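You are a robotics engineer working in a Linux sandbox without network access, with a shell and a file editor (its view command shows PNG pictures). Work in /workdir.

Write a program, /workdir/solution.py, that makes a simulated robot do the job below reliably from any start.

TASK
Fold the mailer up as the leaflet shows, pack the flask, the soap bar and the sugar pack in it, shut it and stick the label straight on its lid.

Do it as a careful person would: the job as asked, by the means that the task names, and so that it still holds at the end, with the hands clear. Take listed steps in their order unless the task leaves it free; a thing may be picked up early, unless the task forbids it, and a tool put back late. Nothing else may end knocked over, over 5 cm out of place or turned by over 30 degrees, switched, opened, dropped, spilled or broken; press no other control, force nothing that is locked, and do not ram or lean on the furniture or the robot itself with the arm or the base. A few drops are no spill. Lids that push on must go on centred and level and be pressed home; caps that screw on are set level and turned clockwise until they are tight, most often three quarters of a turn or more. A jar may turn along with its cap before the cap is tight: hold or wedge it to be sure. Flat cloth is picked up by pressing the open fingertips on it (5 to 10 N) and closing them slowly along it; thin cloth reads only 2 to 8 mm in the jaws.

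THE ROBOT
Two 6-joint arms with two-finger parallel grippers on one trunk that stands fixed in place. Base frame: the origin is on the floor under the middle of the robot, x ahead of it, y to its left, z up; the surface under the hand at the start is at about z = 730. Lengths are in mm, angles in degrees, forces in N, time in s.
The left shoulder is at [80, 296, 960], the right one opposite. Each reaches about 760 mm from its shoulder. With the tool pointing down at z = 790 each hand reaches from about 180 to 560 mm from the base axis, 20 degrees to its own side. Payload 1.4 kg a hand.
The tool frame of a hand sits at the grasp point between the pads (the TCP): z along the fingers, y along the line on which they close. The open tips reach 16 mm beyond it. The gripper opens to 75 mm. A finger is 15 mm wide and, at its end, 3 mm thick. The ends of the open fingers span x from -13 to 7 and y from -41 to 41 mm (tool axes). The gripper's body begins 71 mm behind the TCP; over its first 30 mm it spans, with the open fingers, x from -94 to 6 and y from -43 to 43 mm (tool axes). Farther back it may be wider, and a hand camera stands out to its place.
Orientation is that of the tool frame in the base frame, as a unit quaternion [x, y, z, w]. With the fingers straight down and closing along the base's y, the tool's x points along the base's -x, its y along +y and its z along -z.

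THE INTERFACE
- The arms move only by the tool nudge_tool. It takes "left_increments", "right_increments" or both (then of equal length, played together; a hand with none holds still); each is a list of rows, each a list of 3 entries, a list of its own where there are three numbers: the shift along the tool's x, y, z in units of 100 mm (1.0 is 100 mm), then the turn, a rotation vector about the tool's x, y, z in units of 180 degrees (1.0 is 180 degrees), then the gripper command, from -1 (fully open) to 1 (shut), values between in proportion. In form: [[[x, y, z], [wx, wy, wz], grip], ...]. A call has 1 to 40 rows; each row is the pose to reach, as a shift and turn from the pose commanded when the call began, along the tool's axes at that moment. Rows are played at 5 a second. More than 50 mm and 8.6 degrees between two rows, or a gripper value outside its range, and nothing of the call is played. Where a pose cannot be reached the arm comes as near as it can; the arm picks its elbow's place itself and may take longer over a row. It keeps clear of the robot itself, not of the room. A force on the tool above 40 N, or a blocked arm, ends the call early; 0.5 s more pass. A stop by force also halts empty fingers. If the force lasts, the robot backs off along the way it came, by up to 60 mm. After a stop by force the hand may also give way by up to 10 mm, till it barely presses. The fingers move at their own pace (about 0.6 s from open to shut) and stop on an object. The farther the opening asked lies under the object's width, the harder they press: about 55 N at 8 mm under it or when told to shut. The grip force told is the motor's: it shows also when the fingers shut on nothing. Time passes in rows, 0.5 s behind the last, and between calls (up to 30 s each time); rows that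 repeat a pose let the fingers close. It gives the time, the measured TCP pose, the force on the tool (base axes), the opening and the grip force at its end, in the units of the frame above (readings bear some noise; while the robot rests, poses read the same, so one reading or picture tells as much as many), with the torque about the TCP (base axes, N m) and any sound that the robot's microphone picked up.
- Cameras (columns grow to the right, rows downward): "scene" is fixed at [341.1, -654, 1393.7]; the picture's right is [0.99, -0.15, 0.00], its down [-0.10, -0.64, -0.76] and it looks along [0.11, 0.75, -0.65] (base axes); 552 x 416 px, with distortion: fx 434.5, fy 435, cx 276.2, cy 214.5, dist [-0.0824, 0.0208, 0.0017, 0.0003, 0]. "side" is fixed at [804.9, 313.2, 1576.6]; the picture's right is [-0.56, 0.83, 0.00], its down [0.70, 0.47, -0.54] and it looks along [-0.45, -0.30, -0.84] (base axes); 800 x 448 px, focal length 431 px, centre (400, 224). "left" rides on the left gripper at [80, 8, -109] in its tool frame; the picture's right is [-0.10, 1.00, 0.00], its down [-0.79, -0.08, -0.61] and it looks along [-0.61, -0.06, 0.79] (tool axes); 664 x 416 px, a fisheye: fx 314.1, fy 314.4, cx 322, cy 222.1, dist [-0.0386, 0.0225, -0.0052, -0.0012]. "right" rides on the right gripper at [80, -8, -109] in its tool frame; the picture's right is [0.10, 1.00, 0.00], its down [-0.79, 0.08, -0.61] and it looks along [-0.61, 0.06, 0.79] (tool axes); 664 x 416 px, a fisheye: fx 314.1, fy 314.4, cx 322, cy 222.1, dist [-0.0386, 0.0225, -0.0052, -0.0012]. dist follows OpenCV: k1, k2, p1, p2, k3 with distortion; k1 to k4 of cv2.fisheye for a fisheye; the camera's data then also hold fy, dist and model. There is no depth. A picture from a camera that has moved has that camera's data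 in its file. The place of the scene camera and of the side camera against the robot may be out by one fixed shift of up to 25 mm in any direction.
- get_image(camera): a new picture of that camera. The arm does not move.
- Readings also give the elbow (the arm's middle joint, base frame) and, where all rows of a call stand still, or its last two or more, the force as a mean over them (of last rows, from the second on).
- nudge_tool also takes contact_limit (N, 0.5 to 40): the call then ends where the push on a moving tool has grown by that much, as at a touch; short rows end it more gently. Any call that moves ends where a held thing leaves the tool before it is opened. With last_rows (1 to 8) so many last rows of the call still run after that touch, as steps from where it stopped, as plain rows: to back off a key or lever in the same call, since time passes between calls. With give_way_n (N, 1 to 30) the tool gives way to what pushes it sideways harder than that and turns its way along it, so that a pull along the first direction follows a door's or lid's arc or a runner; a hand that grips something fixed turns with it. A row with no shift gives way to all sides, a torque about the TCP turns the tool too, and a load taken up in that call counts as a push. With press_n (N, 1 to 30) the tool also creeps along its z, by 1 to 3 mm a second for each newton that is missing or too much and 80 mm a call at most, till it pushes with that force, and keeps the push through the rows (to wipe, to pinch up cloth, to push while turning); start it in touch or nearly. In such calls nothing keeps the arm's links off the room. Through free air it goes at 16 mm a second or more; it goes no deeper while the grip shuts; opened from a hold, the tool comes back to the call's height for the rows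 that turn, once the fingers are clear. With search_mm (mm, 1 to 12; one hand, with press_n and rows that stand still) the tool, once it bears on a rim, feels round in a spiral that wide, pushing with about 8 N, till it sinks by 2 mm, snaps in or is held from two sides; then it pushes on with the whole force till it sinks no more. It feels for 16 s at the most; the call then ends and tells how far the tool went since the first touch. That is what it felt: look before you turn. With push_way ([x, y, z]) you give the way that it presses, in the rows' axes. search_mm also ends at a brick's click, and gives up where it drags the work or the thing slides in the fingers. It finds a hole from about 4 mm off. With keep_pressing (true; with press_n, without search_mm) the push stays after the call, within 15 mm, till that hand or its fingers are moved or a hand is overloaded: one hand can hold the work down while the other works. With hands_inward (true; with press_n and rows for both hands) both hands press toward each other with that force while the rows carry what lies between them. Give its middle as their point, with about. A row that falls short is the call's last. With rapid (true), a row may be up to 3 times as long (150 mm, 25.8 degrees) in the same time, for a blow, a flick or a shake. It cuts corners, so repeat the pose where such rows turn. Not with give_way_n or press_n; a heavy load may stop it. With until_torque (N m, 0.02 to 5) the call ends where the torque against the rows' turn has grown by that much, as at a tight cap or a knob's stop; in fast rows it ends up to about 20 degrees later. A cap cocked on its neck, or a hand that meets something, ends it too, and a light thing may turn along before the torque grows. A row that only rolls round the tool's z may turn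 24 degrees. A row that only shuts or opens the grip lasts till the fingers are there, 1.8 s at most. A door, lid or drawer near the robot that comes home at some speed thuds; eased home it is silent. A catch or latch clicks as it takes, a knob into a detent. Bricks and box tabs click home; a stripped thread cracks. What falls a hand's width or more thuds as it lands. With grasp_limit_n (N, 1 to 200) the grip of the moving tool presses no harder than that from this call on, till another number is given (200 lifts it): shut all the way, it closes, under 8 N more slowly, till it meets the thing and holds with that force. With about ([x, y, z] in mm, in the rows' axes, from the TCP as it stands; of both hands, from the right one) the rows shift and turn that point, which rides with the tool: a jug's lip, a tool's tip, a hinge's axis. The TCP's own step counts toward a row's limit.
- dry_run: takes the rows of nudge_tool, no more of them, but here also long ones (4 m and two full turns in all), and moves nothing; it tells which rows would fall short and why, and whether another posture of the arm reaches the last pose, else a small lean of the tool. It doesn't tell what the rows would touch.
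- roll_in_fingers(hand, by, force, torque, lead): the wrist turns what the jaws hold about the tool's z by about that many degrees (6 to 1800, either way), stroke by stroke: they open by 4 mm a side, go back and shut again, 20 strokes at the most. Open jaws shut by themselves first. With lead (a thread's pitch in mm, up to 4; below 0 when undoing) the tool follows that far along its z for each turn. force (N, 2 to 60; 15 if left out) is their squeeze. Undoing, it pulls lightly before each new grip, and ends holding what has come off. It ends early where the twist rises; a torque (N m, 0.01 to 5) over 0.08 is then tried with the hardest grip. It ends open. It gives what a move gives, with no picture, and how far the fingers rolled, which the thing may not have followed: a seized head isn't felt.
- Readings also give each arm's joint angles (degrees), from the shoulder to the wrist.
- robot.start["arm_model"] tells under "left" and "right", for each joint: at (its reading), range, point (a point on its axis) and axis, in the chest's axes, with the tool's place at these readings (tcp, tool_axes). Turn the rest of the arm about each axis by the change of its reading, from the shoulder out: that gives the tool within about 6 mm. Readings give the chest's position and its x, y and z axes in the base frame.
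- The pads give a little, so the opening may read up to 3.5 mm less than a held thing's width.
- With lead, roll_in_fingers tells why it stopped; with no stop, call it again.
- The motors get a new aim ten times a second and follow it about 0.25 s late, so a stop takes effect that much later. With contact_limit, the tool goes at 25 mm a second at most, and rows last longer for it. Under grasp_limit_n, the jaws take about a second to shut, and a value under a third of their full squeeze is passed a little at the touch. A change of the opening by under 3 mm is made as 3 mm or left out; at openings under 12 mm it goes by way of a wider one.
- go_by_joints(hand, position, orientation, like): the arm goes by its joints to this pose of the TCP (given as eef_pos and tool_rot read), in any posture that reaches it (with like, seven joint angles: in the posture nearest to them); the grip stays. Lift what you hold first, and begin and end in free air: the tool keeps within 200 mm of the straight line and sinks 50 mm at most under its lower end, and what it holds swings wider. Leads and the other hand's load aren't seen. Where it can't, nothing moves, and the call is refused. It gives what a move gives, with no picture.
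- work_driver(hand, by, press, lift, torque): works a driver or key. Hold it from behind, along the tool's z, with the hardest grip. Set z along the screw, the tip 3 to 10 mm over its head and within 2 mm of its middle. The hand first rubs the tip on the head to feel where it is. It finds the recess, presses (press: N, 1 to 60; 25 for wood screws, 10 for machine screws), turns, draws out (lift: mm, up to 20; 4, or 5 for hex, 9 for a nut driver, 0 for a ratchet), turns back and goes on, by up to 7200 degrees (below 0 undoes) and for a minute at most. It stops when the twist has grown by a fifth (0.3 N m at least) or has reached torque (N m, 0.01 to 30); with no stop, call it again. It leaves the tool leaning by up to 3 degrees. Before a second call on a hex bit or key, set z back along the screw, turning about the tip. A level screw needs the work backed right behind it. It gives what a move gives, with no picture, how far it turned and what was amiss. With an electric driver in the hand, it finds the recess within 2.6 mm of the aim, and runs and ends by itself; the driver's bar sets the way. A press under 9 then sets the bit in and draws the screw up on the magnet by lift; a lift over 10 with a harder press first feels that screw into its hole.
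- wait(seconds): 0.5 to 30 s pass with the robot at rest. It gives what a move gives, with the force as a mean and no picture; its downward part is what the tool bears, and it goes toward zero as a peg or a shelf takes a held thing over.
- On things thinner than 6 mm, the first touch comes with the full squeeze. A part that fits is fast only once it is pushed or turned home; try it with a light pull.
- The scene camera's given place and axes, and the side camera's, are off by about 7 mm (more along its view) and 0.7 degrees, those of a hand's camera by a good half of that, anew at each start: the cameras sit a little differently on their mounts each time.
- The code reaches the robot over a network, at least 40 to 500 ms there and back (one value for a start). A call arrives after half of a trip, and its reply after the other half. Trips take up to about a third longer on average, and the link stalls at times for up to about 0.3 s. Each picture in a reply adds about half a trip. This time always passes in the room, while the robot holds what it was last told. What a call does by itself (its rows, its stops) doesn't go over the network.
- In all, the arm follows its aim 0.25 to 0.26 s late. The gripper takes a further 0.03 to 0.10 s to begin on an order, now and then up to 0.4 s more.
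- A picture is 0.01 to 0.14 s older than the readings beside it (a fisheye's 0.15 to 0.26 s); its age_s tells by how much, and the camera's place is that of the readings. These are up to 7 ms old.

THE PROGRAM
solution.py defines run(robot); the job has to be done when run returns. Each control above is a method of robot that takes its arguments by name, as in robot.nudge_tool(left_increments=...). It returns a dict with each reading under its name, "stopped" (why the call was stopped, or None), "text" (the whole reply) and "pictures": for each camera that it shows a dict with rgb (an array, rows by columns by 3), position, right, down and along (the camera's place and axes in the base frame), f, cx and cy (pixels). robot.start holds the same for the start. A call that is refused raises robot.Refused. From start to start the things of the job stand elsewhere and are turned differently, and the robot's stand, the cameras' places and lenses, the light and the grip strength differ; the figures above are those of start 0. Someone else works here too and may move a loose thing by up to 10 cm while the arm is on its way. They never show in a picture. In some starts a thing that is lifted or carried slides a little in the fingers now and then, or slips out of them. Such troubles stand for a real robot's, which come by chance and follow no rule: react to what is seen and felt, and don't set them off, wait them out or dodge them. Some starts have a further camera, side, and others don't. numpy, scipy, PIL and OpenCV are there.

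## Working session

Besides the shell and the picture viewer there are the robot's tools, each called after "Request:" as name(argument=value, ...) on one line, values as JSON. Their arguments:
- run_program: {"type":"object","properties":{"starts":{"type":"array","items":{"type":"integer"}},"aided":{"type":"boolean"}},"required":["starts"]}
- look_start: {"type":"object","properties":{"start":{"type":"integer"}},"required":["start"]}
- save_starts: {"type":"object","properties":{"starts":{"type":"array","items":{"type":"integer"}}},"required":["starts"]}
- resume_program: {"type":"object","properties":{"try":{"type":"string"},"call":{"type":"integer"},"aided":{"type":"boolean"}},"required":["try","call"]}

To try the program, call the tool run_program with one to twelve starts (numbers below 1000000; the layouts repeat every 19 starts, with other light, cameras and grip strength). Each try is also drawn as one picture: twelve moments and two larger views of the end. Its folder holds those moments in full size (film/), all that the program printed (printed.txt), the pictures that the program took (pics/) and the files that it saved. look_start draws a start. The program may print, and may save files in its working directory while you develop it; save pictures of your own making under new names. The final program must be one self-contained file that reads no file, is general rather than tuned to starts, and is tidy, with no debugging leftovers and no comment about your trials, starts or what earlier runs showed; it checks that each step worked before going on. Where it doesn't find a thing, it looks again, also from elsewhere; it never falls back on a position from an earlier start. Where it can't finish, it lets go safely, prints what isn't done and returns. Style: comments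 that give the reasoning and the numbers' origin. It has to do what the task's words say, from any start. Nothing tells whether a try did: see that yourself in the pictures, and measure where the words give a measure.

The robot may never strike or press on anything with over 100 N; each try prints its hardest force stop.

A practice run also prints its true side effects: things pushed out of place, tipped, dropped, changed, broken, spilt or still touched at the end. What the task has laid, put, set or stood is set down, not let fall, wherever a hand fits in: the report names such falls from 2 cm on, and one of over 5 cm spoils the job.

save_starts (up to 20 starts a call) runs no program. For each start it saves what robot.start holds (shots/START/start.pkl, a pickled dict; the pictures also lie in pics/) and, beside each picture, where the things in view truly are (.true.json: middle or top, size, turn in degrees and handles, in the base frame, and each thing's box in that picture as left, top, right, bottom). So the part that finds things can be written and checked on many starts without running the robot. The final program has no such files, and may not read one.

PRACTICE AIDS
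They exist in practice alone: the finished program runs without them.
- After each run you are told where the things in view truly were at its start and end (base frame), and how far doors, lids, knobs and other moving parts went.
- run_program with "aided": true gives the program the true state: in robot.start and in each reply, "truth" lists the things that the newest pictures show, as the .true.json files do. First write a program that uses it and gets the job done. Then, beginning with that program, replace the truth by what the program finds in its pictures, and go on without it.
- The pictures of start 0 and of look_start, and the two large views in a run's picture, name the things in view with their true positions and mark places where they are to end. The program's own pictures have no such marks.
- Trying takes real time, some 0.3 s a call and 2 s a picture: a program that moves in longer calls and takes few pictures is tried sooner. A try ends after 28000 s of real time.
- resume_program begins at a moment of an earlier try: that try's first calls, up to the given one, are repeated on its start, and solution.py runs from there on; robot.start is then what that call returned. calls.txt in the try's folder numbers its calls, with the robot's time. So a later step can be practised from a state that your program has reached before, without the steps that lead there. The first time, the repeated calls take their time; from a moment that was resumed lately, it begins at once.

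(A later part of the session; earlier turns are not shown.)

```bash
cd /workdir; export OMP_NUM_THREADS=1; for s in 68 47; do python3 /tmp/sl.py 098_start$s | sed -n '/DONE 16/,$p' | cut -c1-170; done; grep -h -E "Trouble" runs/098_start*/log.txt /dev/null -H | cut -c6-170
```

```text
[731] DONE 16 fold_flaps 3s
[731] site 361 44 -85 c0
[731] front wall right 30 34 1
[744] look rs 294 off[-5 4 1] M[363, 45] -85 t0 fw=89 l=-1 tf=60
[744] front wall right 60 34 0
[751] left wing 175 -20 -1 0
[763] look l 0 off[8 -4 -4] lw~96 li~0 WRONG lw96/22 li0/8 M[349, 52, 734] -80 t2 fw=91
[766] look slr 70 off[-3 6 1] lw~96 li~0 M[349, 52, 734] -80 t2 fw=91
[769] DONE 17 fold_left_wing 5s
[769] site 346 58 -79 c0
[770] lid 20 1
[772] look l 98 off[-4 0 1] WRONG lw96/16 tu59/52 M[339, 46] -73 t0 l=4 tf=52
[774] look l 94 WRONG lw96/16 M[339, 46] -73 t0 fw=90 l=4 tf=52
[787] ODD ['stopped in row 6 (left hand): the held thing left the tool; the comman']
[797] look ls 280 li~91 tu~88 WRONG li99/84 lw96/-26 lt80/95 M[337, 46, 732] -73 t0 fw=89 l=88 tf=90
[797] Trouble with shutting the lid: no hand can get at the label
[811] look rs 455 off[-4 4 1] M[337, 46, 732] -73 t0 fw=89 l=88 tf=90
[811] site 333 50 -72 c2
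[811] Trouble with shutting the lid: no hand can get at the label
[821] site 333 50 -72 c2
[821] Trouble with shutting the lid: no hand can get at the label
[831] site 332 50 -72 c2
[831] Trouble with shutting the lid: no hand can get at the label
[831] GIVEN UP 18
[831] MARK end
[825] DONE 16 fold_flaps 8s
[825] site 360 45 -85 c0
[825] front wall right 65 34 0
[837] look rs 227 off[-4 -1 0] M[361, 52] -84 t0 fw=89 l=-0 tf=64
[837] front wall right 60 34 0
[844] left wing 175 -20 -1 0
[856] look l 0 off[10 -7 -6] lw~96 li~0 WRONG lw96/20 li0/14 M[343, 56, 733] -78 t1 fw=91 l=13
[859] look slr 114 off[4 -24 0] lw~96 li~0 WRONG lw96/20 li1/14 M[342, 56, 733] -78 t1 fw=91 l=13
[862] DONE 17 fold_left_wing 6s
[862] site 346 32 -78 c0
[863] lid 20 1
[865] look l 37 off[-15 -0 7] WRONG lw96/14 tu66/54 M[332, 51] -71 t0 l=5 tf=53
[867] look l 50 off[-16 -3 -0] WRONG lw96/14 tu64/54 M[332, 51] -71 t0 fw=90 l=5 tf=53
[880] ODD ['stopped in row 6 (left hand): the held thing left the tool; the comman']
[890] look ls 275 off[-4 -2 -0] li~91 tu~88 WRONG li99/84 lt80/95 lw96/-26 M[337, 49, 732] -74 t0 fw=89 l=89 tf=90
[890] label 180 42 -30 0
[890] DONE 18 close 4s
[897] find labe 0.82 [2 3 1]
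[897] label 180 42 -30 0
[920] find labe 0.95 [0 3 -0]
[920] DONE 19 put_label_on 2s
[924] look l 90 off[-4 1 -0] M[338, 50, 732] -74 t0 fw=89 l=89 tf=90
[924] find labe 0.86 [1 2 1]
[924] laid label left -90 0 1
[973] find labe 0.88 [0 0 0]
[973] DONE 20 stick_label 2s
[974] MARK end
098_start42/log.txt:[619] Trouble with packing the sugar pack: no hand can get at the sugar pack
098_start42/log.txt:[645] Trouble with packing the sugar pack: the sugar pack is no longer where it was
098_start42/log.txt:[812] Trouble with shutting the lid: the lid panel stands at only 81 degrees
098_start47/log.txt:[233] Trouble with creasing the right inner wall: no hand can get at the right inner panel
098_start54/log.txt:[472] Trouble with rolling the left side: the left hand was stopped in row 9 (right hand): the force on the tool passed its limit at 40 N (the re
098_start54/log.txt:[600] Trouble with packing the flask: the left hand was stopped in row 6 (left hand): the held thing left the tool
098_start68/log.txt:[797] Trouble with shutting the lid: no hand can get at the label
098_start68/log.txt:[811] Trouble with shutting the lid: no hand can get at the label
098_start68/log.txt:[821] Trouble with shutting the lid: no hand can get at the label
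098_start68/log.txt:[831] Trouble with shutting the lid: no hand can get at the label
098_start71/log.txt:[627] Trouble with packing the sugar pack: the left hand was stopped in row 10 (left hand): the held thing left the tool
098_start82/log.txt:[603] Trouble with packing the sugar pack: the sugar pack is not properly in the jaws
098_start93/log.txt:[656] Trouble with folding the left wing: the left wing panel stands at only 10 degrees
```

```bash
cd /workdir; export OMP_NUM_THREADS=1; for a in "98:68 751 764" "98:47 844 857" "98:93 636 656"; do echo $a; python3 /tmp/cc.py $a M "left wing,lid" | grep -v get_image | cut -c1-170; done; for d in runs/098_start*; do echo -n "$(basename $d): "; grep -E "^\[[0-9]+\] (left wing|right wing|Trouble with fold)" $d/log.txt | cut -c1-60 | sed 's/Trouble with folding/TROUBLE/' | tr '\n' '|'; echo; done | cut -c1-260
```

```text
98:68 751 764
751 r nu 6 tip [ 55 -58  42] told [ 68 -74  24] w3 g51 F [1 0 6] q [ 40  26 124  10  62 -50]  [1, -1]
752 l nu 22 tip [-166  107  143] told [-160  110  143] w44 g0 F [-2 -1  1] q [ -11   37   95   62   21 -108]  [1, -1]
754 l nu 8 tip [-132  102  130] told [-128  103  142] w44 g0 F [ 6  4 -2] q [ -6  34 103  44  20 -94]  [1, -1]
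755 l nu 9 tip [-129   65  130] told [-120   53  139] w43 g0 F [ 7  6 -2] q [ -5  27 116  37  20 -91]  [13, -1]
756 l nu 6 tip [-117   54  128] told [-104   41  134] w43 g0 F [ 7  7 -2] q [ -3  23 122  26  20 -84]  [35, -1]
757 l nu 6 tip [-97  64 127] told [-86  43 128] w43 g0 F [ 8  7 -1] q [  0  21 126  10  21 -74]  [25, -1]
758 l nu 6 tip [-74  72 122] told [-68  51 107] w43 g0 F [2 6 5] q [  4  23 127  -3  22 -65]  [19, 12]
759 l nu 6 tip [-62  73 114] told [-54  44  95] w43 g0 F [2 6 6] q [  6  24 129 -12  24 -57]  [20, 16]
760 l nu 10 tip [-59  71 108] told [-52  57 104] w17 g0 F [-4  2  3] q [  7  25 128 -10  24 -57]  [22, 8]
761 wait 
762 l nu 18 tip [-117   52  133] told [-116   40  129] w75 g0 F [-1 -4  2] q [ -3  21 124  26  20 -87]  [22, 8]
98:47 844 857
844 r nu 6 tip [ 57 -63  37] told [ 75 -78  20] w3 g50 F [-1 -4  6] q [ 43  24 127   4  63 -49]  [1, 0]
845 l nu 22 tip [-164  104  142] told [-160  109  141] w44 g0 F [-5 -2  1] q [ -12   38   96   64   20 -107]  [1, 0]
847 l nu 9 tip [-132  101  128] told [-128  101  138] w44 g0 F [ 6  5 -3] q [ -7  36 102  48  20 -94]  [1, 0]
848 l nu 9 tip [-129   64  129] told [-120   51  136] w44 g0 F [ 5  6 -3] q [ -6  28 114  42  20 -93]  [14, 0]
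849 l nu 6 tip [-116   55  127] told [-104   39  132] w44 g0 F [ 7  8 -1] q [ -4  25 120  31  20 -85]  [32, 0]
850 l nu 6 tip [-96  66 126] told [-85  41 126] w44 g0 F [ 7  6 -2] q [ -1  23 125  14  21 -75]  [17, 12]
851 l nu 6 tip [-75  71 121] told [-68  48 104] w44 g0 F [2 6 5] q [  2  25 126   3  21 -66]  [19, 12]
852 l nu 6 tip [-62  71 112] told [-54  42  93] w44 g0 F [2 5 5] q [  5  26 128  -6  24 -59]  [19, 18]
853 l nu 10 tip [-60  68 107] told [-56  56 101] w16 g0 F [-5  0  3] q [  5  27 126  -3  23 -59]  [21, 10]
854 wait 
855 l nu 18 tip [-118   50  132] told [-119   37  126] w74 g0 F [-2 -4  2] q [ -5  22 123  29  19 -88]  [20, 14]
98:93 636 656
637 r nu 1 tip [ 70 -63  79] told [ 62 -57  81] w40 g0 F [-2 -5 -1] q [ 49   7 138   7  67 -34]  [1, 0]
638 r nu 7 tip [ 58 -62  59] told [ 48 -57  59] w40 g0 F [-3 -6  1] q [ 51  12 138   2  68 -32]  [1, 0]
639 r nu 7 tip [ 37 -60  42] told [ 31 -56  40] w40 g0 F [-2 -6  2] q [ 53  18 136  -4  69 -30]  [1, 0]
640 r nu 9 tip [ 39 -60  41] told [ 42 -61  37] w3 g58 F [1 0 2] q [ 52  18 136  -4  69 -30]  [1, 0]
641 r nu 6 tip [ 41 -59  40] told [ 65 -71  21] w3 g58 F [-1 -1  5] q [ 52  18 136  -4  69 -30]  [1, 0]
642 l nu 26 tip [-167  107  146] told [-168  112  143] w44 g0 F [-5 -3  2] q [-14  52  95  72  26  49]  [1, 0]
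644 l nu 8 tip [-131   99  131] told [-128  102  141] w44 g0 F [ 5  4 -4] q [-10  50 102  59  23  59]  [1, 0]
645 l nu 9 tip [-127   61  132] told [-126   54  132] w44 g0 F [ 6  4 -3] q [-10  46 114  54  23  57]  [14, 0]
646 l nu 6 tip [-113   46  128] told [-105   43  135] w44 g0 F [ 4  7 -3] q [ -8  43 120  44  22  63]  [51, 0]
647 l nu 6 tip [-91  40 121] told [-86  41 131] w44 g0 F [ 4  6 -5] q [ -4  40 126  30  21  75]  [94, 0]
648 l nu 6 tip [-72  45 114] told [-67  45 119] w44 g0 F [ 0  4 -1] q [  0  40 129  15  20  87]  [121, -1]
649 l nu 6 tip [-55  42 106] told [-52  42 102] w44 g1 F [1 3 2] q [  4  41 133   1  20  99]  [130, -2]
650 l nu 10 tip [-55  56 111] told [-54  59 110] w16 g1 F [-5 -2  3] q [  3  41 130   2  20  99]  [161, -2]
651 wait 
652 l nu 18 tip [-118   38  135] told [-120   37  128] w75 g0 F [-4 -5  3] q [ -9  41 122  46  22  60]  [97, -2]
654 r nu 6 tip [ 41 -59  41] told [ 41 -58  43] w3 g58 F [ 0 -1  0] q [ 52  18 136  -4  68 -30]  [97, -2]
655 r nu 6 tip [ 42 -58  41] told [ 40 -55  42] w35 g0 F [1 0 0] q [ 52  18 136  -4  68 -30]  [97, -2]
656 r nu 6 tip [ 78 -55 100] told [ 82 -60  99] w35 g0 F [ 2  5 -2] q [ 47   3 138  11  67 -35]  [97, -2]
098_start38: [640] right wing 175 200 1 0.1|[673] left wing 175 -20 -1 0.6|
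098_start39: [582] right wing 180 198 -1 0.2|[605] left wing 175 -20 -1 0.6|
098_start42: [738] right wing 175 200 1 0.5|[763] left wing 175 -20 -1 0.6|
098_start47: [808] right wing 175 200 1 0.6|[844] left wing 175 -20 -1 0.6|
098_start50: [624] right wing 175 200 1 0.3|[646] left wing 170 -10 -1 0.7|
098_start54: [679] right wing 175 200 1 0.6|[701] left wing 175 -20 -1 0.6|
098_start67: [631] right wing 175 200 1 0.6|[653] left wing 180 -18 1 0.3|
098_start68: [717] right wing 170 190 1 0.7|[751] left wing 175 -20 -1 0.5|
098_start71: [731] right wing 175 200 1 0.3|[753] left wing 180 -18 1 0.3|
098_start75: [705] right wing 175 200 1 0.2|[742] left wing 180 -18 1 0.2|
098_start82: [691] right wing 175 200 1 0.6|[713] left wing 175 -20 -1 0.6|
098_start93: [619] right wing 175 200 1 0.5|[641] left wing 180 -18 1 0.3|[656] TROUBLE the left wing: the left wing pane|
```

```bash
cd /workdir; export OMP_NUM_THREADS=1; cat > /tmp/lw.py <<'E'
import sys,re; sys.path.insert(0,'/workdir/tools')
from fast import *
side=sys.argv[1]
def f(run):
    out=[]
    L=lines(run,rf'\] {side} wing \d')
    if not L: return
    R=Run(run)
    for n0,l in L:
        ns=[n for n in range(n0+1,n0+22) if n in R.S and R.hand(n)==side][1:8]; s=f"{run} {l[-14:]:14s}"
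        R.ref(ns[0]); M0=tpose(R.TT[ns[0]-1-R.n0]['mailer'])
        s+=f" y{M0[1,3]:.0f} {yaw(M0):.0f}"
        for n in ns[:4]+ns[-1:]:
            M=tpose(R.TT[n-R.n0]['mailer']); D=inv(M0)@M; w=R.width(n,side)/2
            t=max((R.tip(n,side,[0,k*w,16]) for k in (1,-1)),key=lambda p:p[1])
            s+=f" |{t[0]:.0f},{t[1]:.0f},{t[2]:.0f} d{D[1,3]:.0f},{yaw(D):.0f} a{R.ang(n,side+' wing')[0]}"
        out.append(s)
    return '\n'.join(out)
for n in sys.argv[2:]: each(f,n)
E
python3 /tmp/lw.py left 98 96; sed -n 1,60p src/model.py
```

```text
98:38 175 -20 -1 0.6 y-16 -97 |-134,122,121 d0,-0 a0 |-128,88,123 d0,1 a17 |-113,70,120 d0,-0 a56 |-91,63,113 d0,-0 a98 |-55,65,107 d0,-0 a162
98:39 175 -20 -1 0.6 y-23 -93 |-134,123,126 d0,0 a1 |-130,88,124 d-1,1 a14 |-115,77,123 d-1,1 a41 |-89,64,116 d-1,1 a99 |-56,64,102 d-1,1 a161
98:42 175 -20 -1 0.6 y-27 -92 |-131,120,124 d0,-0 a2 |-129,83,125 d0,-0 a15 |-113,68,122 d0,-0 a56 |-89,59,117 d0,-0 a101 |-58,62,104 d0,-0 a163
98:47 175 -20 -1 0.6 y52 -84 |-132,123,128 d0,-0 a1 |-129,87,129 d-1,-0 a14 |-116,78,127 d-1,-0 a32 |-96,89,128 d-1,-0 a17 |-59,79,107 d-2,1 a21
98:50 170 -10 -1 0.7 y-36 -92 |-133,123,113 d0,-0 a0 |-128,87,115 d-1,-0 a19 |-113,70,112 d-1,-0 a57 |-93,68,111 d-1,-0 a95 |-54,62,104 d-1,-0 a163
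98:54 175 -20 -1 0.6 y18 -87 |-133,123,125 d0,0 a1 |-129,87,126 d0,0 a14 |-113,71,122 d0,0 a60 |-91,61,117 d0,-1 a101 |-58,64,104 d0,-1 a162
98:67  180 -18 1 0.3 y59 -91 |-132,123,132 d0,0 a1 |-126,82,134 d0,0 a15 |-113,72,131 d0,0 a48 |-94,69,128 d0,0 a95 |-53,63,113 d0,0 a161
98:68 175 -20 -1 0.5 y46 -85 |-132,124,129 d0,-0 a1 |-129,86,129 d0,-0 a13 |-116,77,127 d0,1 a35 |-97,86,129 d0,-0 a25 |-59,81,109 d-1,1 a22
98:71  180 -18 1 0.3 y27 -95 |-130,122,129 d0,0 a1 |-125,84,130 d-1,0 a14 |-112,70,126 d-1,0 a51 |-90,64,119 d-1,0 a97 |-54,65,110 d-1,0 a161
98:75  180 -18 1 0.2 y69 -95 |-132,121,134 d0,0 a2 |-127,81,133 d0,0 a15 |-113,70,131 d0,0 a43 |-93,67,128 d0,0 a94 |-54,62,110 d-1,0 a160
98:82 175 -20 -1 0.6 y-14 -89 |-132,122,127 d0,0 a1 |-128,86,128 d-1,0 a14 |-114,70,124 d-1,0 a52 |-88,60,116 d-1,0 a101 |-56,65,109 d-1,0 a162
98:93  180 -18 1 0.3 y47 -90 |-131,122,130 d0,0 a1 |-126,85,131 d0,1 a14 |-111,70,127 d0,1 a51 |-90,64,120 d0,1 a94 |-54,66,111 d-1,1 a161
96:21  180 -18 1 0.8 y80 -81 |-133,123,128 d0,0 a1 |-127,86,130 d0,0 a15 |-114,71,128 d0,0 a48 |-90,64,121 d0,0 a96 |-55,63,111 d0,0 a164
96:22 175 -20 -1 0.3 y-6 -99 |-133,122,127 d0,-0 a2 |-127,87,126 d-1,1 a17 |-114,74,122 d-1,1 a47 |-89,66,113 d-1,1 a100 |-54,65,105 d-1,1 a163
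96:24 175 -20 -1 0.6 y-5 -90 |-131,125,127 d0,0 a1 |-127,88,127 d-1,0 a14 |-113,74,125 d-1,0 a48 |-88,62,117 d-1,0 a102 |-54,69,107 d-2,0 a152
96:27 175 -20 -1 0.6 y79 -78 |-132,122,128 d0,0 a1 |-128,84,128 d0,0 a19 |-111,68,124 d0,0 a62 |-88,62,115 d0,0 a101 |-54,64,107 d-1,0 a163
96:28  180 -18 1 0.6 y115 -79 |-130,122,132 d0,-0 a1 |-124,87,130 d0,1 a14 |-112,72,128 d0,1 a51 |-89,66,121 d0,1 a98 |-53,64,109 d0,1 a161
96:34  180 -18 1 0.6 y62 -86 |-132,123,131 d0,-0 a1 |-126,85,132 d0,-0 a15 |-112,71,130 d0,-0 a45 |-90,65,123 d0,-0 a94 |-55,63,112 d0,-0 a160
96:45 175 -20 -1 0.5 y23 -87 |-133,123,126 d0,0 a9 |-124,84,126 d0,1 a26 |-112,71,123 d0,1 a61 |-88,63,116 d0,1 a100 |-55,65,105 d-1,0 a163
96:49  180 -18 1 0.9 y63 -84 |-132,127,123 d0,-0 a0 |-125,92,127 d-1,1 a12 |-113,80,128 d-1,1 a29 |-97,82,128 d-1,1 a43 |-75,78,119 d-1,-1 a22
96:49 175 -20 -1 0.8 y59 -74 |-131,122,133 d0,-0 a21 |-126,78,130 d0,-0 a32 |-109,66,130 d0,-0 a62 |-88,58,120 d0,-0 a99 |-56,63,104 d-0,1 a161
96:51  180 -18 1 0.7 y38 -90 |-132,122,130 d0,0 a1 |-127,84,131 d-1,0 a14 |-113,70,130 d-1,0 a46 |-91,63,124 d-1,0 a95 |-55,63,110 d-1,0 a160
96:56  180 -18 1 0.7 y71 -93 |-131,121,135 d0,0 a2 |-126,84,135 d-1,0 a14 |-111,69,131 d-1,0 a50 |-90,62,121 d-1,0 a94 |-54,64,111 d-1,0 a161
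96:56  180 -18 1 0.5 y72 -93 |-131,125,132 d0,0 a96 |-123,78,130 d0,0 a96 |-108,65,126 d0,0 a96 |-92,64,123 d0,0 a96 |-56,64,111 d0,0 a159
96:63 175 -20 -1 0.6 y-14 -93 |-131,121,125 d0,0 a1 |-128,87,125 d-1,0 a15 |-111,71,122 d-1,0 a58 |-87,62,114 d-1,0 a104 |-56,65,108 d-1,0 a161
96:74  180 -18 1 0.7 y12 -96 |-132,120,132 d0,0 a1 |-127,82,131 d0,0 a20 |-112,69,127 d0,1 a56 |-90,65,119 d0,1 a95 |-55,66,109 d-1,1 a160


# ---------------------------------------------------------------- the mailer
# Mailer frame: origin under the middle of the floor panel, X to the right, Y to the back, Z up.
# Outlines are those of the flat blank in mm, measured in rectified close-up pictures.

CARD = 3.0


class Panel:
    """A rigid piece of the blank, hinged to its parent along a crease."""

    def __init__(self, parent, at, out, outline):
        self.parent = parent
        self.out = np.array([*out, 0.0])                 # from the crease into the panel
        self.at = self.out * at + [0, 0, CARD / 2]       # a point on the crease
        self.axis = np.cross(self.out, [0, 0, 1.0])      # a positive turn raises the panel
        self.outline = np.array(outline, float)
        if cv2.contourArea(self.outline.astype(np.float32), True) < 0:
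            self.outline = self.outline[::-1]


def make_panels():
    def across(half):
        return half + [(-x, y) for x, y in half[::-1]]

    def along(half):
        return half + [(x, -y) for x, y in half[::-1]]

    panels = {
        'floor': Panel(None, 0, (0, 1), across([(103.3, -59), (103.3, 59)])),
        'front': Panel('floor', 59, (0, -1), across([(100.7, -59), (100.7, -122), (11, -122), (7.7, -114.3), (1, -111.1)])),
        'back': Panel('floor', 59, (0, 1), across([(100.7, 59), (100.7, 122)])),
        'lid': Panel('back', 122, (0, 1), across([(93.2, 122), (93.2, 237.3)])),
        'tuck': Panel('lid', 237.3, (0, 1), across([(88.3, 237.3), (88.3, 274.8), (85.6, 284.7), (78.4, 292), (68.4, 294.6)])),
    }
    ear = [(100.7, 62.3), (151.3, 62.3), (155.3, 66.2), (155.3, 104.2), (130.4, 118), (100.7, 119.8)]
    wing = [(93.2, 125), (99.2, 125.5), (111.1, 130.4), (129, 147.3), (146.6, 173.1), (146.6, 211.5), (93.2, 230.6)]
    for side, s in (('left', -1), ('right', 1)):
        for name, parent, at, outline in (
                ('front ear', 'front', 99.9, [(x, -y) for x, y in ear]),
                ('back ear', 'back', 99.9, ear),
                ('wing', 'lid', 92.1, wing),
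                ('outer', 'floor', 103.3, along([(103.3, 60.5), (166.3, 60.5)])),
                ('top', side + ' outer', 166.3, along([(166.3, 56.5), (173.1, 56.4)])),
                ('inner', side + ' top', 173.1, along([(173.1, 56.4), (235, 53.4)]))):
            panels[side + ' ' + name] = Panel(parent, at, (s, 0), [(s * x, y) for x, y in outline])
    return panels


PANELS = make_panels()
CREASES = list(PANELS)[1:]
SLOTS = [[(sx * x, sy * y) for x, y in ((95, 18.6), (95, 43.4), (99.5, 43.4), (99.5, 18.6))]
         for sx in (-1, 1) for sy in (-1, 1)]


def panel_poses(M, angles):
    """Where each panel's flat outline has got to, for the mailer's pose and its crease angles."""
    poses = {'floor': M}
    for name in CREASES:
```

```bash
cd /workdir; export OMP_NUM_THREADS=1; python3 /tmp/sl.py 098_start42 | sed -n '/DONE 13/,/DONE 14/p;/DONE 17/,/DONE 18/p' | cut -c1-150; python3 /tmp/sl.py 098_start82 | sed -n '/DONE 13/,/DONE 14/p' | cut -c1-150;  python3 /tmp/sl.py 098_start71 | sed -n '/DONE 13/,/DONE 14/p' | cut -c1-150; python3 /tmp/sl.py 098_start54 | sed -n '/DONE 14/,/DONE 15/p' | cut -c1-150; python3 /tmp/bt.py 98 | grep -v "w[234] [0-9/-]* |[0-9,-]* w[23] [0-9/-]* |[0-9,-]* w[23] [0-9/-]* |[0-9,-]* w[23] [0-9/-]*$"; python3 /tmp/fs.py 98 | cut -c1-200
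```

```text
[584] DONE 13 load 2s
[584] site 393 -83 -91 c0
[586] find suga 0.87 [2 -4 -0]
[586] sugar pack left 90 25 1
[597] find suga 0.87 [3 -2 -1]
[597] sugar pack left 45 25 1
[608] find suga 0.88 [5 -2 -1]
[608] sugar pack left 45 25 1
[619] find suga 0.87 [1 -7 -1]
[619] Trouble with packing the sugar pack: no hand can get at the sugar pack
[624] look ls 355 li~-1 M[394, -79] -90 t0 fw=89 l=-1
[629] look rs 292 li~-1 M[394, -79] -90 t0 fw=89 l=-1
[629] site 391 -85 -90 c0
[632] find suga 0.88 [3 -2 -2]
[632] sugar pack left 45 25 1
[643] find suga 0.88 [4 -5 -1]
[643] sugar pack -1 33 0
[645] Trouble with packing the sugar pack: the sugar pack is no longer where it was
[650] look ls 393 li~-2 M[394, -79] -90 t0 fw=89 l=-1
[655] look rs 293 li~-2 M[394, -79] -90 t0 fw=89 l=-1
[655] site 391 -85 -91 c0
[658] find suga 0.87 [3 -7 -1]
[658] sugar pack -1 33 0
[678] find suga 0.63 [4 -1 -1]
[678] DONE 14 load 11s
[778] DONE 17 fold_left_wing 2s
[778] site 395 -33 -93 c0
[779] lid 40 1
[794] ODD ['stopped in row 6 (left hand): the held thing left the tool; the comman']
[812] look ls 291 li~77 tu~99 M[401, -30] -92 t0 fw=89 l=79 tf=98
[812] Trouble with shutting the lid: the lid panel stands at only 81 degrees
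[821] look ls 442 li~81 WRONG li85/80 M[401, -30] -92 t0 fw=89 l=79 tf=98
[826] look rs 248 li~85 WRONG li89/80 M[401, -30] -92 t0 fw=89 l=79 tf=98
[826] site 398 -37 -92 c0
[826] label 0 50 0 1
[826] DONE 18 close 4s
[594] DONE 13 load 3s
[594] site 366 -7 -88 c0
[596] find suga 0.42 [-3 -3 -0]
[596] sugar pack 1 33 0
[601] ODD ['left hand out of reach, approached as far as the arm can: row 3 (row 3']
[602] ODD ['left hand out of reach, approached as far as the arm can: row 1 (row 1']
[603] ODD ['left hand out of reach, approached as far as the arm can: row 1 (row 1']
[603] Trouble with packing the sugar pack: the sugar pack is not properly in the jaws
[612] look ls 380 li~-0 M[380, -13] -89 t0 fw=89 l=0
[617] look rs 424 li~0 M[380, -13] -89 t0 fw=89 l=0
[617] site 368 -8 -88 c0
[620] find suga 0.37 [-2 -3 0]
[620] sugar pack 1 33 0
[621] ODD ['left hand out of reach, approached as far as the arm can: row 23 (row ']
[624] ODD ['left hand out of reach, approached as far as the arm can: row 3 (row 3']
[640] look l 149 off[-11 5 0] M[382, -13] -88 t0 fw=89 l=-0
[642] find suga 0.64 [4 1 1]
[642] DONE 14 load 5s
[616] DONE 13 load 3s
[616] site 368 27 -92 c0
[619] find suga 0.44 [1 2 -1]
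[619] sugar pack -1 33 1
[627] ODD ['heard: thud', 'stopped in row 10 (left hand): the held thing left the tool; the comma']
[627] Trouble with packing the sugar pack: the left hand was stopped in row 10 (left hand): the held thing left the tool
[636] look ls 457 li~-1 M[362, 27] -92 t0 fw=89 l=-0
[641] look rs 254 li~-1 M[362, 27] -92 t0 fw=89 l=-0
[641] site 368 26 -92 c0
[644] find suga 0.26 [-198 -454 78]
[646] find suga 0.22 [-205 -422 38]
[649] find suga 0.45 [-1 2 -0]
[651] find suga 0.86 [3 3 -1]
[651] sugar pack -1 33 0
[670] find suga 0.61 [6 1 0]
[670] DONE 14 load 8s
[579] DONE 14 load 2s
[579] site 378 18 -88 c0
[581] find flas 0.80 [-2 1 -1]
[581] flask left -45 -20 0
[592] find flas 0.81 [-0 0 -1]
[592] flask -1 33 1
[600] ODD ['stopped in row 6 (left hand): the held thing left the tool; the comman']
[600] Trouble with packing the flask: the left hand was stopped in row 6 (left hand): the held thing left the tool
[609] look ls 458 li~-1 M[377, 19] -88 t0 fw=89 l=-0
[614] look rs 303 li~-1 M[377, 19] -88 t0 fw=89 l=-0
[614] site 377 16 -88 c0
[617] find flas 0.19 [27 -321 -133]
[619] find flas 0.23 [32 -348 -135]
[621] find flas 0.80 [-1 0 -0]
[621] flask left -90 0 1
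[632] find flas 0.78 [-1 1 -1]
[632] flask -1 33 1
[651] find flas 0.67 [3 -2 -1]
[651] DONE 15 load 8s
98:47  513 r |149,34 w56 36/-2/40 |147,41 w3 f50 43/12/2 |166,3 w2 0/64/5 |164,2 w3 0/94/26
98:54  371 l |151,33 w56 35/-2/40 |145,43 w3 f57 47/8/2 |165,4 w6 5/80/-12 |164,5 w6 4/83/-14 |166,5 w14 3/57/28 |167,4 w14 2/58/28 |169,2 w2 0/83/8
98:54  415 r |151,34 w56 37/-2/40 |147,39 w3 f23 42/14/4 |165,1 w5 1/84/-16 |164,2 w5 1/85/-17 |166,5 w14 2/57/26 |167,3 w14 0/57/28 |167,2 w2 0/82/8
98:67  365 r |150,36 w56 38/-2/37 |151,36 w33 f54 39/-1/40 |153,42 w5 40/3/20 |168,2 w2 0/68/1 |166,4 w3 0/101/18 |146,50 w2 45/66/4
98:71  365 l |152,32 w56 36/-2/40 |147,39 w3 f53 43/16/0 |164,1 w6 1/84/-14 |164,2 w6 1/84/-14 |163,6 w14 3/69/17 |164,3 w14 1/68/21 |168,3 w3 0/82/10
98:71  409 r |150,32 w56 35/-2/44 |147,38 w3 f52 42/15/0 |164,1 w6 2/84/-15 |164,1 w6 1/85/-16 |162,5 w15 3/65/22 |164,2 w15 0/62/26 |167,3 w3 0/81/10
98:82  355 l |150,34 w56 36/-2/39 |146,40 w3 f51 43/13/2 |166,-1 w5 1/76/-4 |164,2 w5 1/81/-9 |163,6 w15 5/61/23 |166,2 w15 0/55/30 |168,1 w3 0/81/11
98:47 504 nudge_tool ['right_increments'] stopped in row 7 (right hand): the force on the tool passed its limit at 40 N (the readings are from after the stop); the commanded pose is now the measured o
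98:54 472 nudge_tool ['left_increments', 'grasp_limit_n'] stopped in row 9 (right hand): the force on the tool passed its limit at 40 N (the readings are from after the stop); the commanded pose is no
98:71 627 nudge_tool ['left_increments'] stopped in row 10 (left hand): the held thing left the tool; the commanded pose is now the measured one | []
```

```bash
cd /workdir; export OMP_NUM_THREADS=1; python3 /tmp/cc.py 98:42 786 812 M "left wing,right wing,lid,tuck" | grep -v get_image | cut -c1-170; python3 - <<'E'
import sys; sys.path.insert(0,'/workdir/tools')
from fast import *
R=Run('98:42'); last=None
for n in sorted(R.S):
    if n<560: continue
    T=R.TT[n-R.n0]; M=tpose(T['mailer'])
    s=' '.join(f"{k[:4]}{np.round(apply(inv(M),np.array(T[k]['centre']))).astype(int)}{wrap(T[k]['yaw']-T['mailer']['yaw']):.0f}" for k in ITEMS if k in T and np.abs(apply(inv(M),np.array(T[k]['centre'])))[0]<100)+f" lid{R.ang(n,'lid')[0]//5*5 if n>812 else ''}"
    if s!=last and (n>785 or n in(584,678,700)): print(n,s)
    last=s
print(BOUNDS)
E
```

```text
786 l nu 6 tip [  1  37 182] told [ -3  35 167] w54 g0 F [-10   3   0] q [ 30  40  68  56  51 -50]  [98, 96, 8, 80]
787 l nu 6 tip [  1  38 171] told [ -6  43 150] w54 g0 F [-11   4   2] q [ 30  43  64  58  50 -50]  [98, 96, 8, 97]
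788 l nu 6 tip [  3  42 159] told [ -9  54 138] w54 g1 F [-13   3   2] q [ 29  48  59  62  48 -51]  [98, 96, 3, 116]
789 l nu 6 tip [  4  35 160] told [ -4  40 150] w38 g4 F [ 9 -3  6] q [ 30  46  62  60  48 -50]  [98, 96, 5, 116]
790 l nu 6 tip [  4  26 158] told [ -4  18 140] w38 g4 F [ 8 -1  6] q [ 30  41  71  53  49 -49]  [98, 96, 8, 116]
791 l nu 7 tip [  4   8 149] told [ -3  -3 134] w38 g4 F [ 6 -2  6] q [ 34  29  94  32  55 -48]  [98, 96, 19, 116]
792 l nu 7 tip [  5 -10 136] told [ -2 -18 121] w38 g4 F [4 0 5] q [ 38  21 112  12  63 -48]  [98, 96, 32, 116]
793 l nu 10 tip [  8 -31  84] told [ -7 -37  62] w38 g4 F [0 1 6] q [ 43  23 129 -14  71 -49]  [97, 96, 70, 108]
794 l nu 6 tip [  8 -36  83] told [  8 -36  83] w38 g0 F [-1  0  0] q [ 46  23 135 -24  76 -51] STOP [97, 96, 71, 103]
795 l nu 1 tip [  7 -35  84] told [ -3 -36  82] w38 g0 F [ 2 -4 -2] q [ 46  23 135 -24  77 -51]  [97, 96, 71, 103]
796 l nu 6 tip [ -1 -44  79] told [  0 -50  79] w60 g1 F [ 0  0 -3] q [ 45  22 134 -20  76 -49]  [97, 96, 71, 103]
797 l nu 16 tip [ -1 -38  96] told [ -5 -50  84] w60 g0 F [-7  3  2] q [ 34  34  97  34  50 -44]  [97, 96, 71, 103]
798 l nu 6 tip [  0 -42  87] told [-12 -65  46] w59 g0 F [ 2  4 16] q [ 34  34 100  30  50 -43]  [98, 96, 77, 100]
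799 l nu 6 tip [ -1 -41  87] told [-24 -69  39] w60 g0 F [-1  3 15] q [ 34  34 100  30  50 -43]  [98, 96, 77, 100]
800 wait 
801 l nu 6 tip [  1 -42  87] told [ -4 -56  63] w60 g0 F [ 1  3 10] q [ 34  34 100  30  50 -43]  [101, 96, 78, 99]
802 l nu 12 tip [ -1 -42  85] told [-19 -74  32] w60 g0 F [ 0  5 18] q [ 34  34 100  30  50 -43]  [102, 96, 78, 99]
803 l nu 6 tip [  1 -41  87] told [ -4 -56  63] w60 g0 F [-2  4 10] q [ 34  34 100  30  50 -43]  [102, 96, 78, 99]
804 l nu 12 tip [ -4 -40  84] told [-52 -81  21] w59 g0 F [ 1  0 19] q [ 34  34 100  30  51 -43]  [103, 96, 79, 99]
805 l nu 6 tip [  0 -41  86] told [ -4 -56  63] w60 g0 F [ 2  2 10] q [ 34  34 100  30  50 -43]  [104, 96, 79, 99]
806 l nu 12 tip [  0 -42  85] told [-19 -74  32] w60 g0 F [-2  5 18] q [ 34  34 100  30  50 -43]  [105, 96, 79, 99]
807 l nu 6 tip [  1 -42  86] told [ -4 -56  63] w60 g0 F [-1  4 10] q [ 34  34 100  30  50 -43]  [106, 96, 79, 98]
808 l nu 12 tip [ -3 -41  83] told [-52 -81  21] w60 g0 F [ 0  0 17] q [ 34  34 100  30  51 -43]  [107, 96, 80, 98]
809 l nu 6 tip [ -1 -43  88] told [ -4 -34  97] w75 g0 F [ 0 -1 -2] q [ 34  34 100  31  50 -42]  [108, 96, 80, 98]
810 l nu 13 tip [ -2 -42 194] told [ -2 -38 209] w75 g0 F [ 1 -1 -3] q [ 34  27  86  52  50 -43]  [98, 96, 80, 98]
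788 soap[54 12 13]-89 suga[-60  20  13]-94 flas[-3  9 13]-90 lid
789 soap[53 11 13]-89 suga[-60  19  13]-94 flas[-3  9 13]-90 lid
790 soap[54 11 13]-89 suga[-60  19  13]-94 flas[-3  9 13]-90 lid
793 soap[54 12 13]-90 suga[-58  20  13]-94 flas[-3 10 13]-90 lid
794 soap[54 12 13]-89 suga[-60  19  13]-93 flas[-3  9 13]-89 lid
798 soap[54 12 13]-89 suga[-59  19  13]-93 flas[-3  9 13]-89 lid
800 soap[54 12 13]-89 suga[-57  19  13]-92 flas[-3  9 13]-89 lid
802 soap[54 12 13]-89 suga[-56  20  13]-92 flas[-3  9 13]-89 lid
804 soap[54 12 13]-89 suga[-55  20  13]-91 flas[-3  9 13]-89 lid
805 soap[54 12 13]-89 suga[-54  20  13]-91 flas[-3  9 13]-89 lid
806 soap[54 12 13]-89 suga[-53  20  13]-91 flas[-3  9 13]-89 lid
807 soap[54 12 13]-89 suga[-53  20  13]-90 flas[-3  9 13]-89 lid
808 soap[54 12 13]-89 suga[-51  21  13]-90 flas[-3  9 13]-89 lid
809 soap[55 12 13]-89 suga[-51  21  13]-90 flas[-3  9 13]-89 lid
810 soap[54 12 13]-89 suga[-51  21  13]-90 flas[-3  9 13]-89 lid
813 soap[54 12 13]-89 suga[-51  21  13]-90 flas[-3  9 13]-89 lid80
842 soap[54 11 13]-89 suga[-51  21  13]-90 flas[-3  9 13]-90 lid80
843 soap[54 12 13]-89 suga[-51  21  13]-90 flas[-3  9 13]-90 lid85
844 soap[55 11 13]-89 suga[-51  21  13]-90 flas[-3  8 13]-90 lid90
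846 soap[55 11 13]-90 suga[-51  21  13]-90 flas[-2  8 13]-90 lid90
{'flask': ((-46.5, -22, -20), (46.5, 22, 0)), 'soap bar': ((-37, -23, -20), (37, 23, 0)), 'sugar pack': ((-35, -24, -20), (35, 24, 0)), 'label': ((-60, -23, -75), (60, 118, 0))}
```

```bash
cd /workdir; export OMP_NUM_THREADS=1; cat > /tmp/it.py <<'E'
import sys; sys.path.insert(0,'/workdir/tools')
from fast import *
def f(run):
    R=Run(run); s=run
    for n,l in lines(run,r'DONE (13|14|15|17) '):
        T=R.TT[n-R.n0]; M=tpose(T['mailer'])
        s+=' | '+' '.join(f"{p[0]:.0f},{p[1]:.0f}/{(wrap(T[k]['yaw']-T['mailer']['yaw']))%180-90:.0f}" for k in ITEMS if k in T for p in [apply(inv(M),np.array(T[k]['centre']))] if abs(p[0])<100)
    return s+f"  wings {R.ang(n,'right wing','left wing')}"
for n in sys.argv[1:]: each(f,n)
E
python3 /tmp/it.py 98 96
```

```text
98:38 | 55,10/0 | 55,10/0 -50,11/1 | 56,9/0 -56,13/-3 0,11/0 | 56,9/1 -56,11/-2 -0,10/1  wings [97, 97]
98:39 | 52,10/-1 | 52,10/-1 -50,11/-1 | 57,11/1 -55,12/-3 1,9/0 | 57,10/1 -54,12/-4 2,9/0  wings [95, 96]
98:42 | 51,11/0 | 51,11/0 -53,19/-2 | 54,11/1 -57,20/-4 -1,9/0 | 53,12/1 -60,20/-4 -3,9/0  wings [96, 98]
98:47 | 53,11/0 | 53,11/0 -51,14/0 | 57,12/1 -54,15/-2 2,8/-1 | 57,10/0 -55,19/-4 1,9/-2  wings [95, 15]
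98:50 | 52,13/1 | 52,13/1 -49,12/-2 | 57,14/2 -54,12/-4 3,10/-1 | 57,15/2 -53,11/-4 3,10/-1  wings [97, 97]
98:54 | 56,15/-1 | 56,15/-1 -55,15/0 | 56,14/-1 -58,15/-1 -2,7/0 | 56,15/0 -59,15/-1 -2,7/0  wings [96, 97]
98:67 | 53,13/-1 | 53,13/-1 -49,10/-1 | 57,14/2 -54,10/-4 2,9/0 | 56,13/2 -55,9/-4 1,7/0  wings [97, 97]
98:68 | 55,16/0 | 55,16/0 -49,8/0 | 59,16/2 -52,13/-2 4,4/0 | 60,16/2 -53,16/-3 4,6/-1  wings [97, 17]
98:71 | 52,14/0 | 52,14/0 -49,10/0 | 58,16/4 -53,10/-1 3,4/0 | 58,15/4 -53,10/-1 3,4/0  wings [94, 96]
98:75 | 54,15/-1 | 54,15/-1 -49,11/-1 | 56,15/-1 -53,11/-2 1,10/0 | 56,16/0 -53,11/-2 1,10/0  wings [96, 95]
98:82 | 53,11/1 | 53,10/0 -54,14/-1 | 56,10/2 -54,14/-1 3,10/-1 | 56,10/2 -54,13/-1 2,9/-1  wings [96, 98]
98:93 | 55,15/-1 | 55,15/-1 -52,11/0 | 57,15/-1 -58,21/-3 1,11/1 | 56,14/-1 -59,21/-4 1,11/0  wings [91, 97]
96:21 | 52,5/-2 | 52,5/-2 -52,14/-2 | 56,5/-1 -55,15/-4 0,7/-1 | 55,4/-1 -55,14/-3 -0,6/-1  wings [96, 98]
96:22 | 54,14/-1 | 53,14/-1 -48,12/0 | 57,15/1 -54,13/-2 2,6/-1 | 56,13/-1 -59,14/-3 -1,5/-2  wings [97, 97]
96:24 | 52,15/0 | 52,15/0 -50,13/0 | 57,15/2 -53,13/-2 3,11/0 | 56,16/2 -54,13/-2 3,11/0  wings [96, 98]
96:27 | 53,7/-1 | 53,7/-1 -52,14/-1 | 55,7/0 -57,14/-4 -1,6/0 | 56,8/0 -57,15/-4 -1,5/0  wings [97, 98]
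96:28 | 53,13/0 | 52,13/0 -49,14/0 | 52,11/0 -51,15/3 -2,4/5 | 52,10/-1 -52,15/2 -3,4/5  wings [96, 96]
96:34 | 50,13/0 | 50,13/0 -51,16/1 | 57,14/3 -55,17/-2 0,7/0 | 58,14/3 -55,17/-2 2,7/0  wings [94, 96]
96:45 | 55,11/-2 | 55,11/-2 -49,12/0 | 56,11/-2 -56,14/-3 1,6/0 | 57,11/-1 -56,12/-2 0,5/1  wings [96, 98]
96:49 | 55,11/0 | 55,11/0 -48,12/0 | 58,12/1 -51,15/-4 5,6/0 | 58,12/0 -51,18/-4 5,8/-1  wings [95, 93]
96:51 | 53,15/-1 | 53,15/-1 -53,11/0 | 58,16/2 -56,11/0 1,7/-1 | 58,16/2 -55,10/0 2,6/0  wings [96, 96]
96:56 | 52,13/1 | 52,13/0 -51,7/0 | 58,14/3 -54,7/-1 2,8/0 | 57,14/3 -54,6/-1 3,8/0  wings [97, 96]
96:63 | 52,12/0 | 52,12/0 -49,15/-1 | 59,13/2 -53,14/-3 4,6/0 | 59,13/2 -53,14/-3 4,6/1  wings [97, 95]
96:74 | 54,16/-2 | 54,16/-2 -51,12/0 | 57,16/-1 -56,13/-2 1,9/-1 | 57,17/0 -56,13/-2 1,10/0  wings [96, 95]
```

```bash
cd /workdir && wc -l src/*.py && grep -n "WING\b\|WING =\|def fold_flap\|FLAP\b" src/*.py && sed -n '/def fold_flap(/,/^    def [a-z_]*(/p' src/fold.py
```

```text
   122 src/arm.py
   102 src/base.py
   341 src/bot.py
    67 src/cam.py
    70 src/dev.py
   123 src/find.py
   619 src/fold.py
   335 src/job.py
   119 src/model.py
   383 src/pack.py
   120 src/shape.py
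   250 src/track.py
  2651 total
src/fold.py:481:    WING = ((72, -18, 0, 0), (40, -18, 0, 0), (35, 20, -1.3, 2.2), (20, 35, -2.2, 1.3), (0, 40, -2.5, 0), (-20, 35, -2.2, -1.3), (-38, 35, 0, 0))
src/fold.py:483:    def fold_flap(self, hand, name, grips, way, peak=None):
src/fold.py:538:                                              ((170, 10, 1), (175, 20, 1), (180, 18, -1))], self.WING, 160)
src/job.py:111:    def fold_flaps(self, site):
    def fold_flap(self, hand, name, grips, way, peak=None):
        """One finger pushes a flap over and the jaws slide astride the fold; closing, they bring it to the peak angle.
        A grip is the place along the crease, and the fingers' heading and flip."""
        panel, width, depth = PANELS[name], 44, 38

        def place(along, heading, flip, beyond, ahead, opening=width):
            slope = abs(np.tan(np.radians(heading))) if 'wing' in name else 0      # a wing is too narrow to be crossed aslant
            spot = panel.at + beyond * panel.out + (along + slope * beyond) * np.abs(panel.axis)
            return self.lid_pose(spot[:2], heading, flip, ahead - opening / 2)

        def rating(*grip):
            worth = 1 if grip[2] == SIDES[hand] else 0.35       # flipped, the wrist is nearly locked and the camera is behind the lid
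            return min(worth, self.rate(hand, [(place(*grip, *way[k][:2]), width) for k in (0, 1, -1)], self.posture(other(hand)),
                                        [self.card()] * 2 + [self.card({name: 140})]))

        grip = self.choose(grips, rating, f'the {name}')
        self.approach(hand, lambda: place(*grip, *way[0][:2]), width)
        lid = panel_poses(self.tracker.M, self.tracker.angles)['lid'][:3, :3]
        for beyond, ahead, outwards, forwards in way[1:]:
            self.go(hand, place(*grip, beyond, ahead), speed=6, push=lid @ (outwards * panel.out + forwards * UP))
        if peak:
            shut = CARD + depth * np.tan(np.radians(180 - peak))
            self.go(hand, place(*grip, -depth, shut - CARD / 2, shut), opening=[shut], speed=5, grasp_limit_n=200, hold=4)
        self.dwell()
        if peak:
            self.go(hand, place(*grip, -30, 65, 75), place(*grip, 25, 65, 75), opening=[75, 75], speed=8)
        else:
            self.go(hand, place(*grip, 20, 38), place(*grip, 60, 34), speed=8)

    def turn_tuck(self, hand):
```

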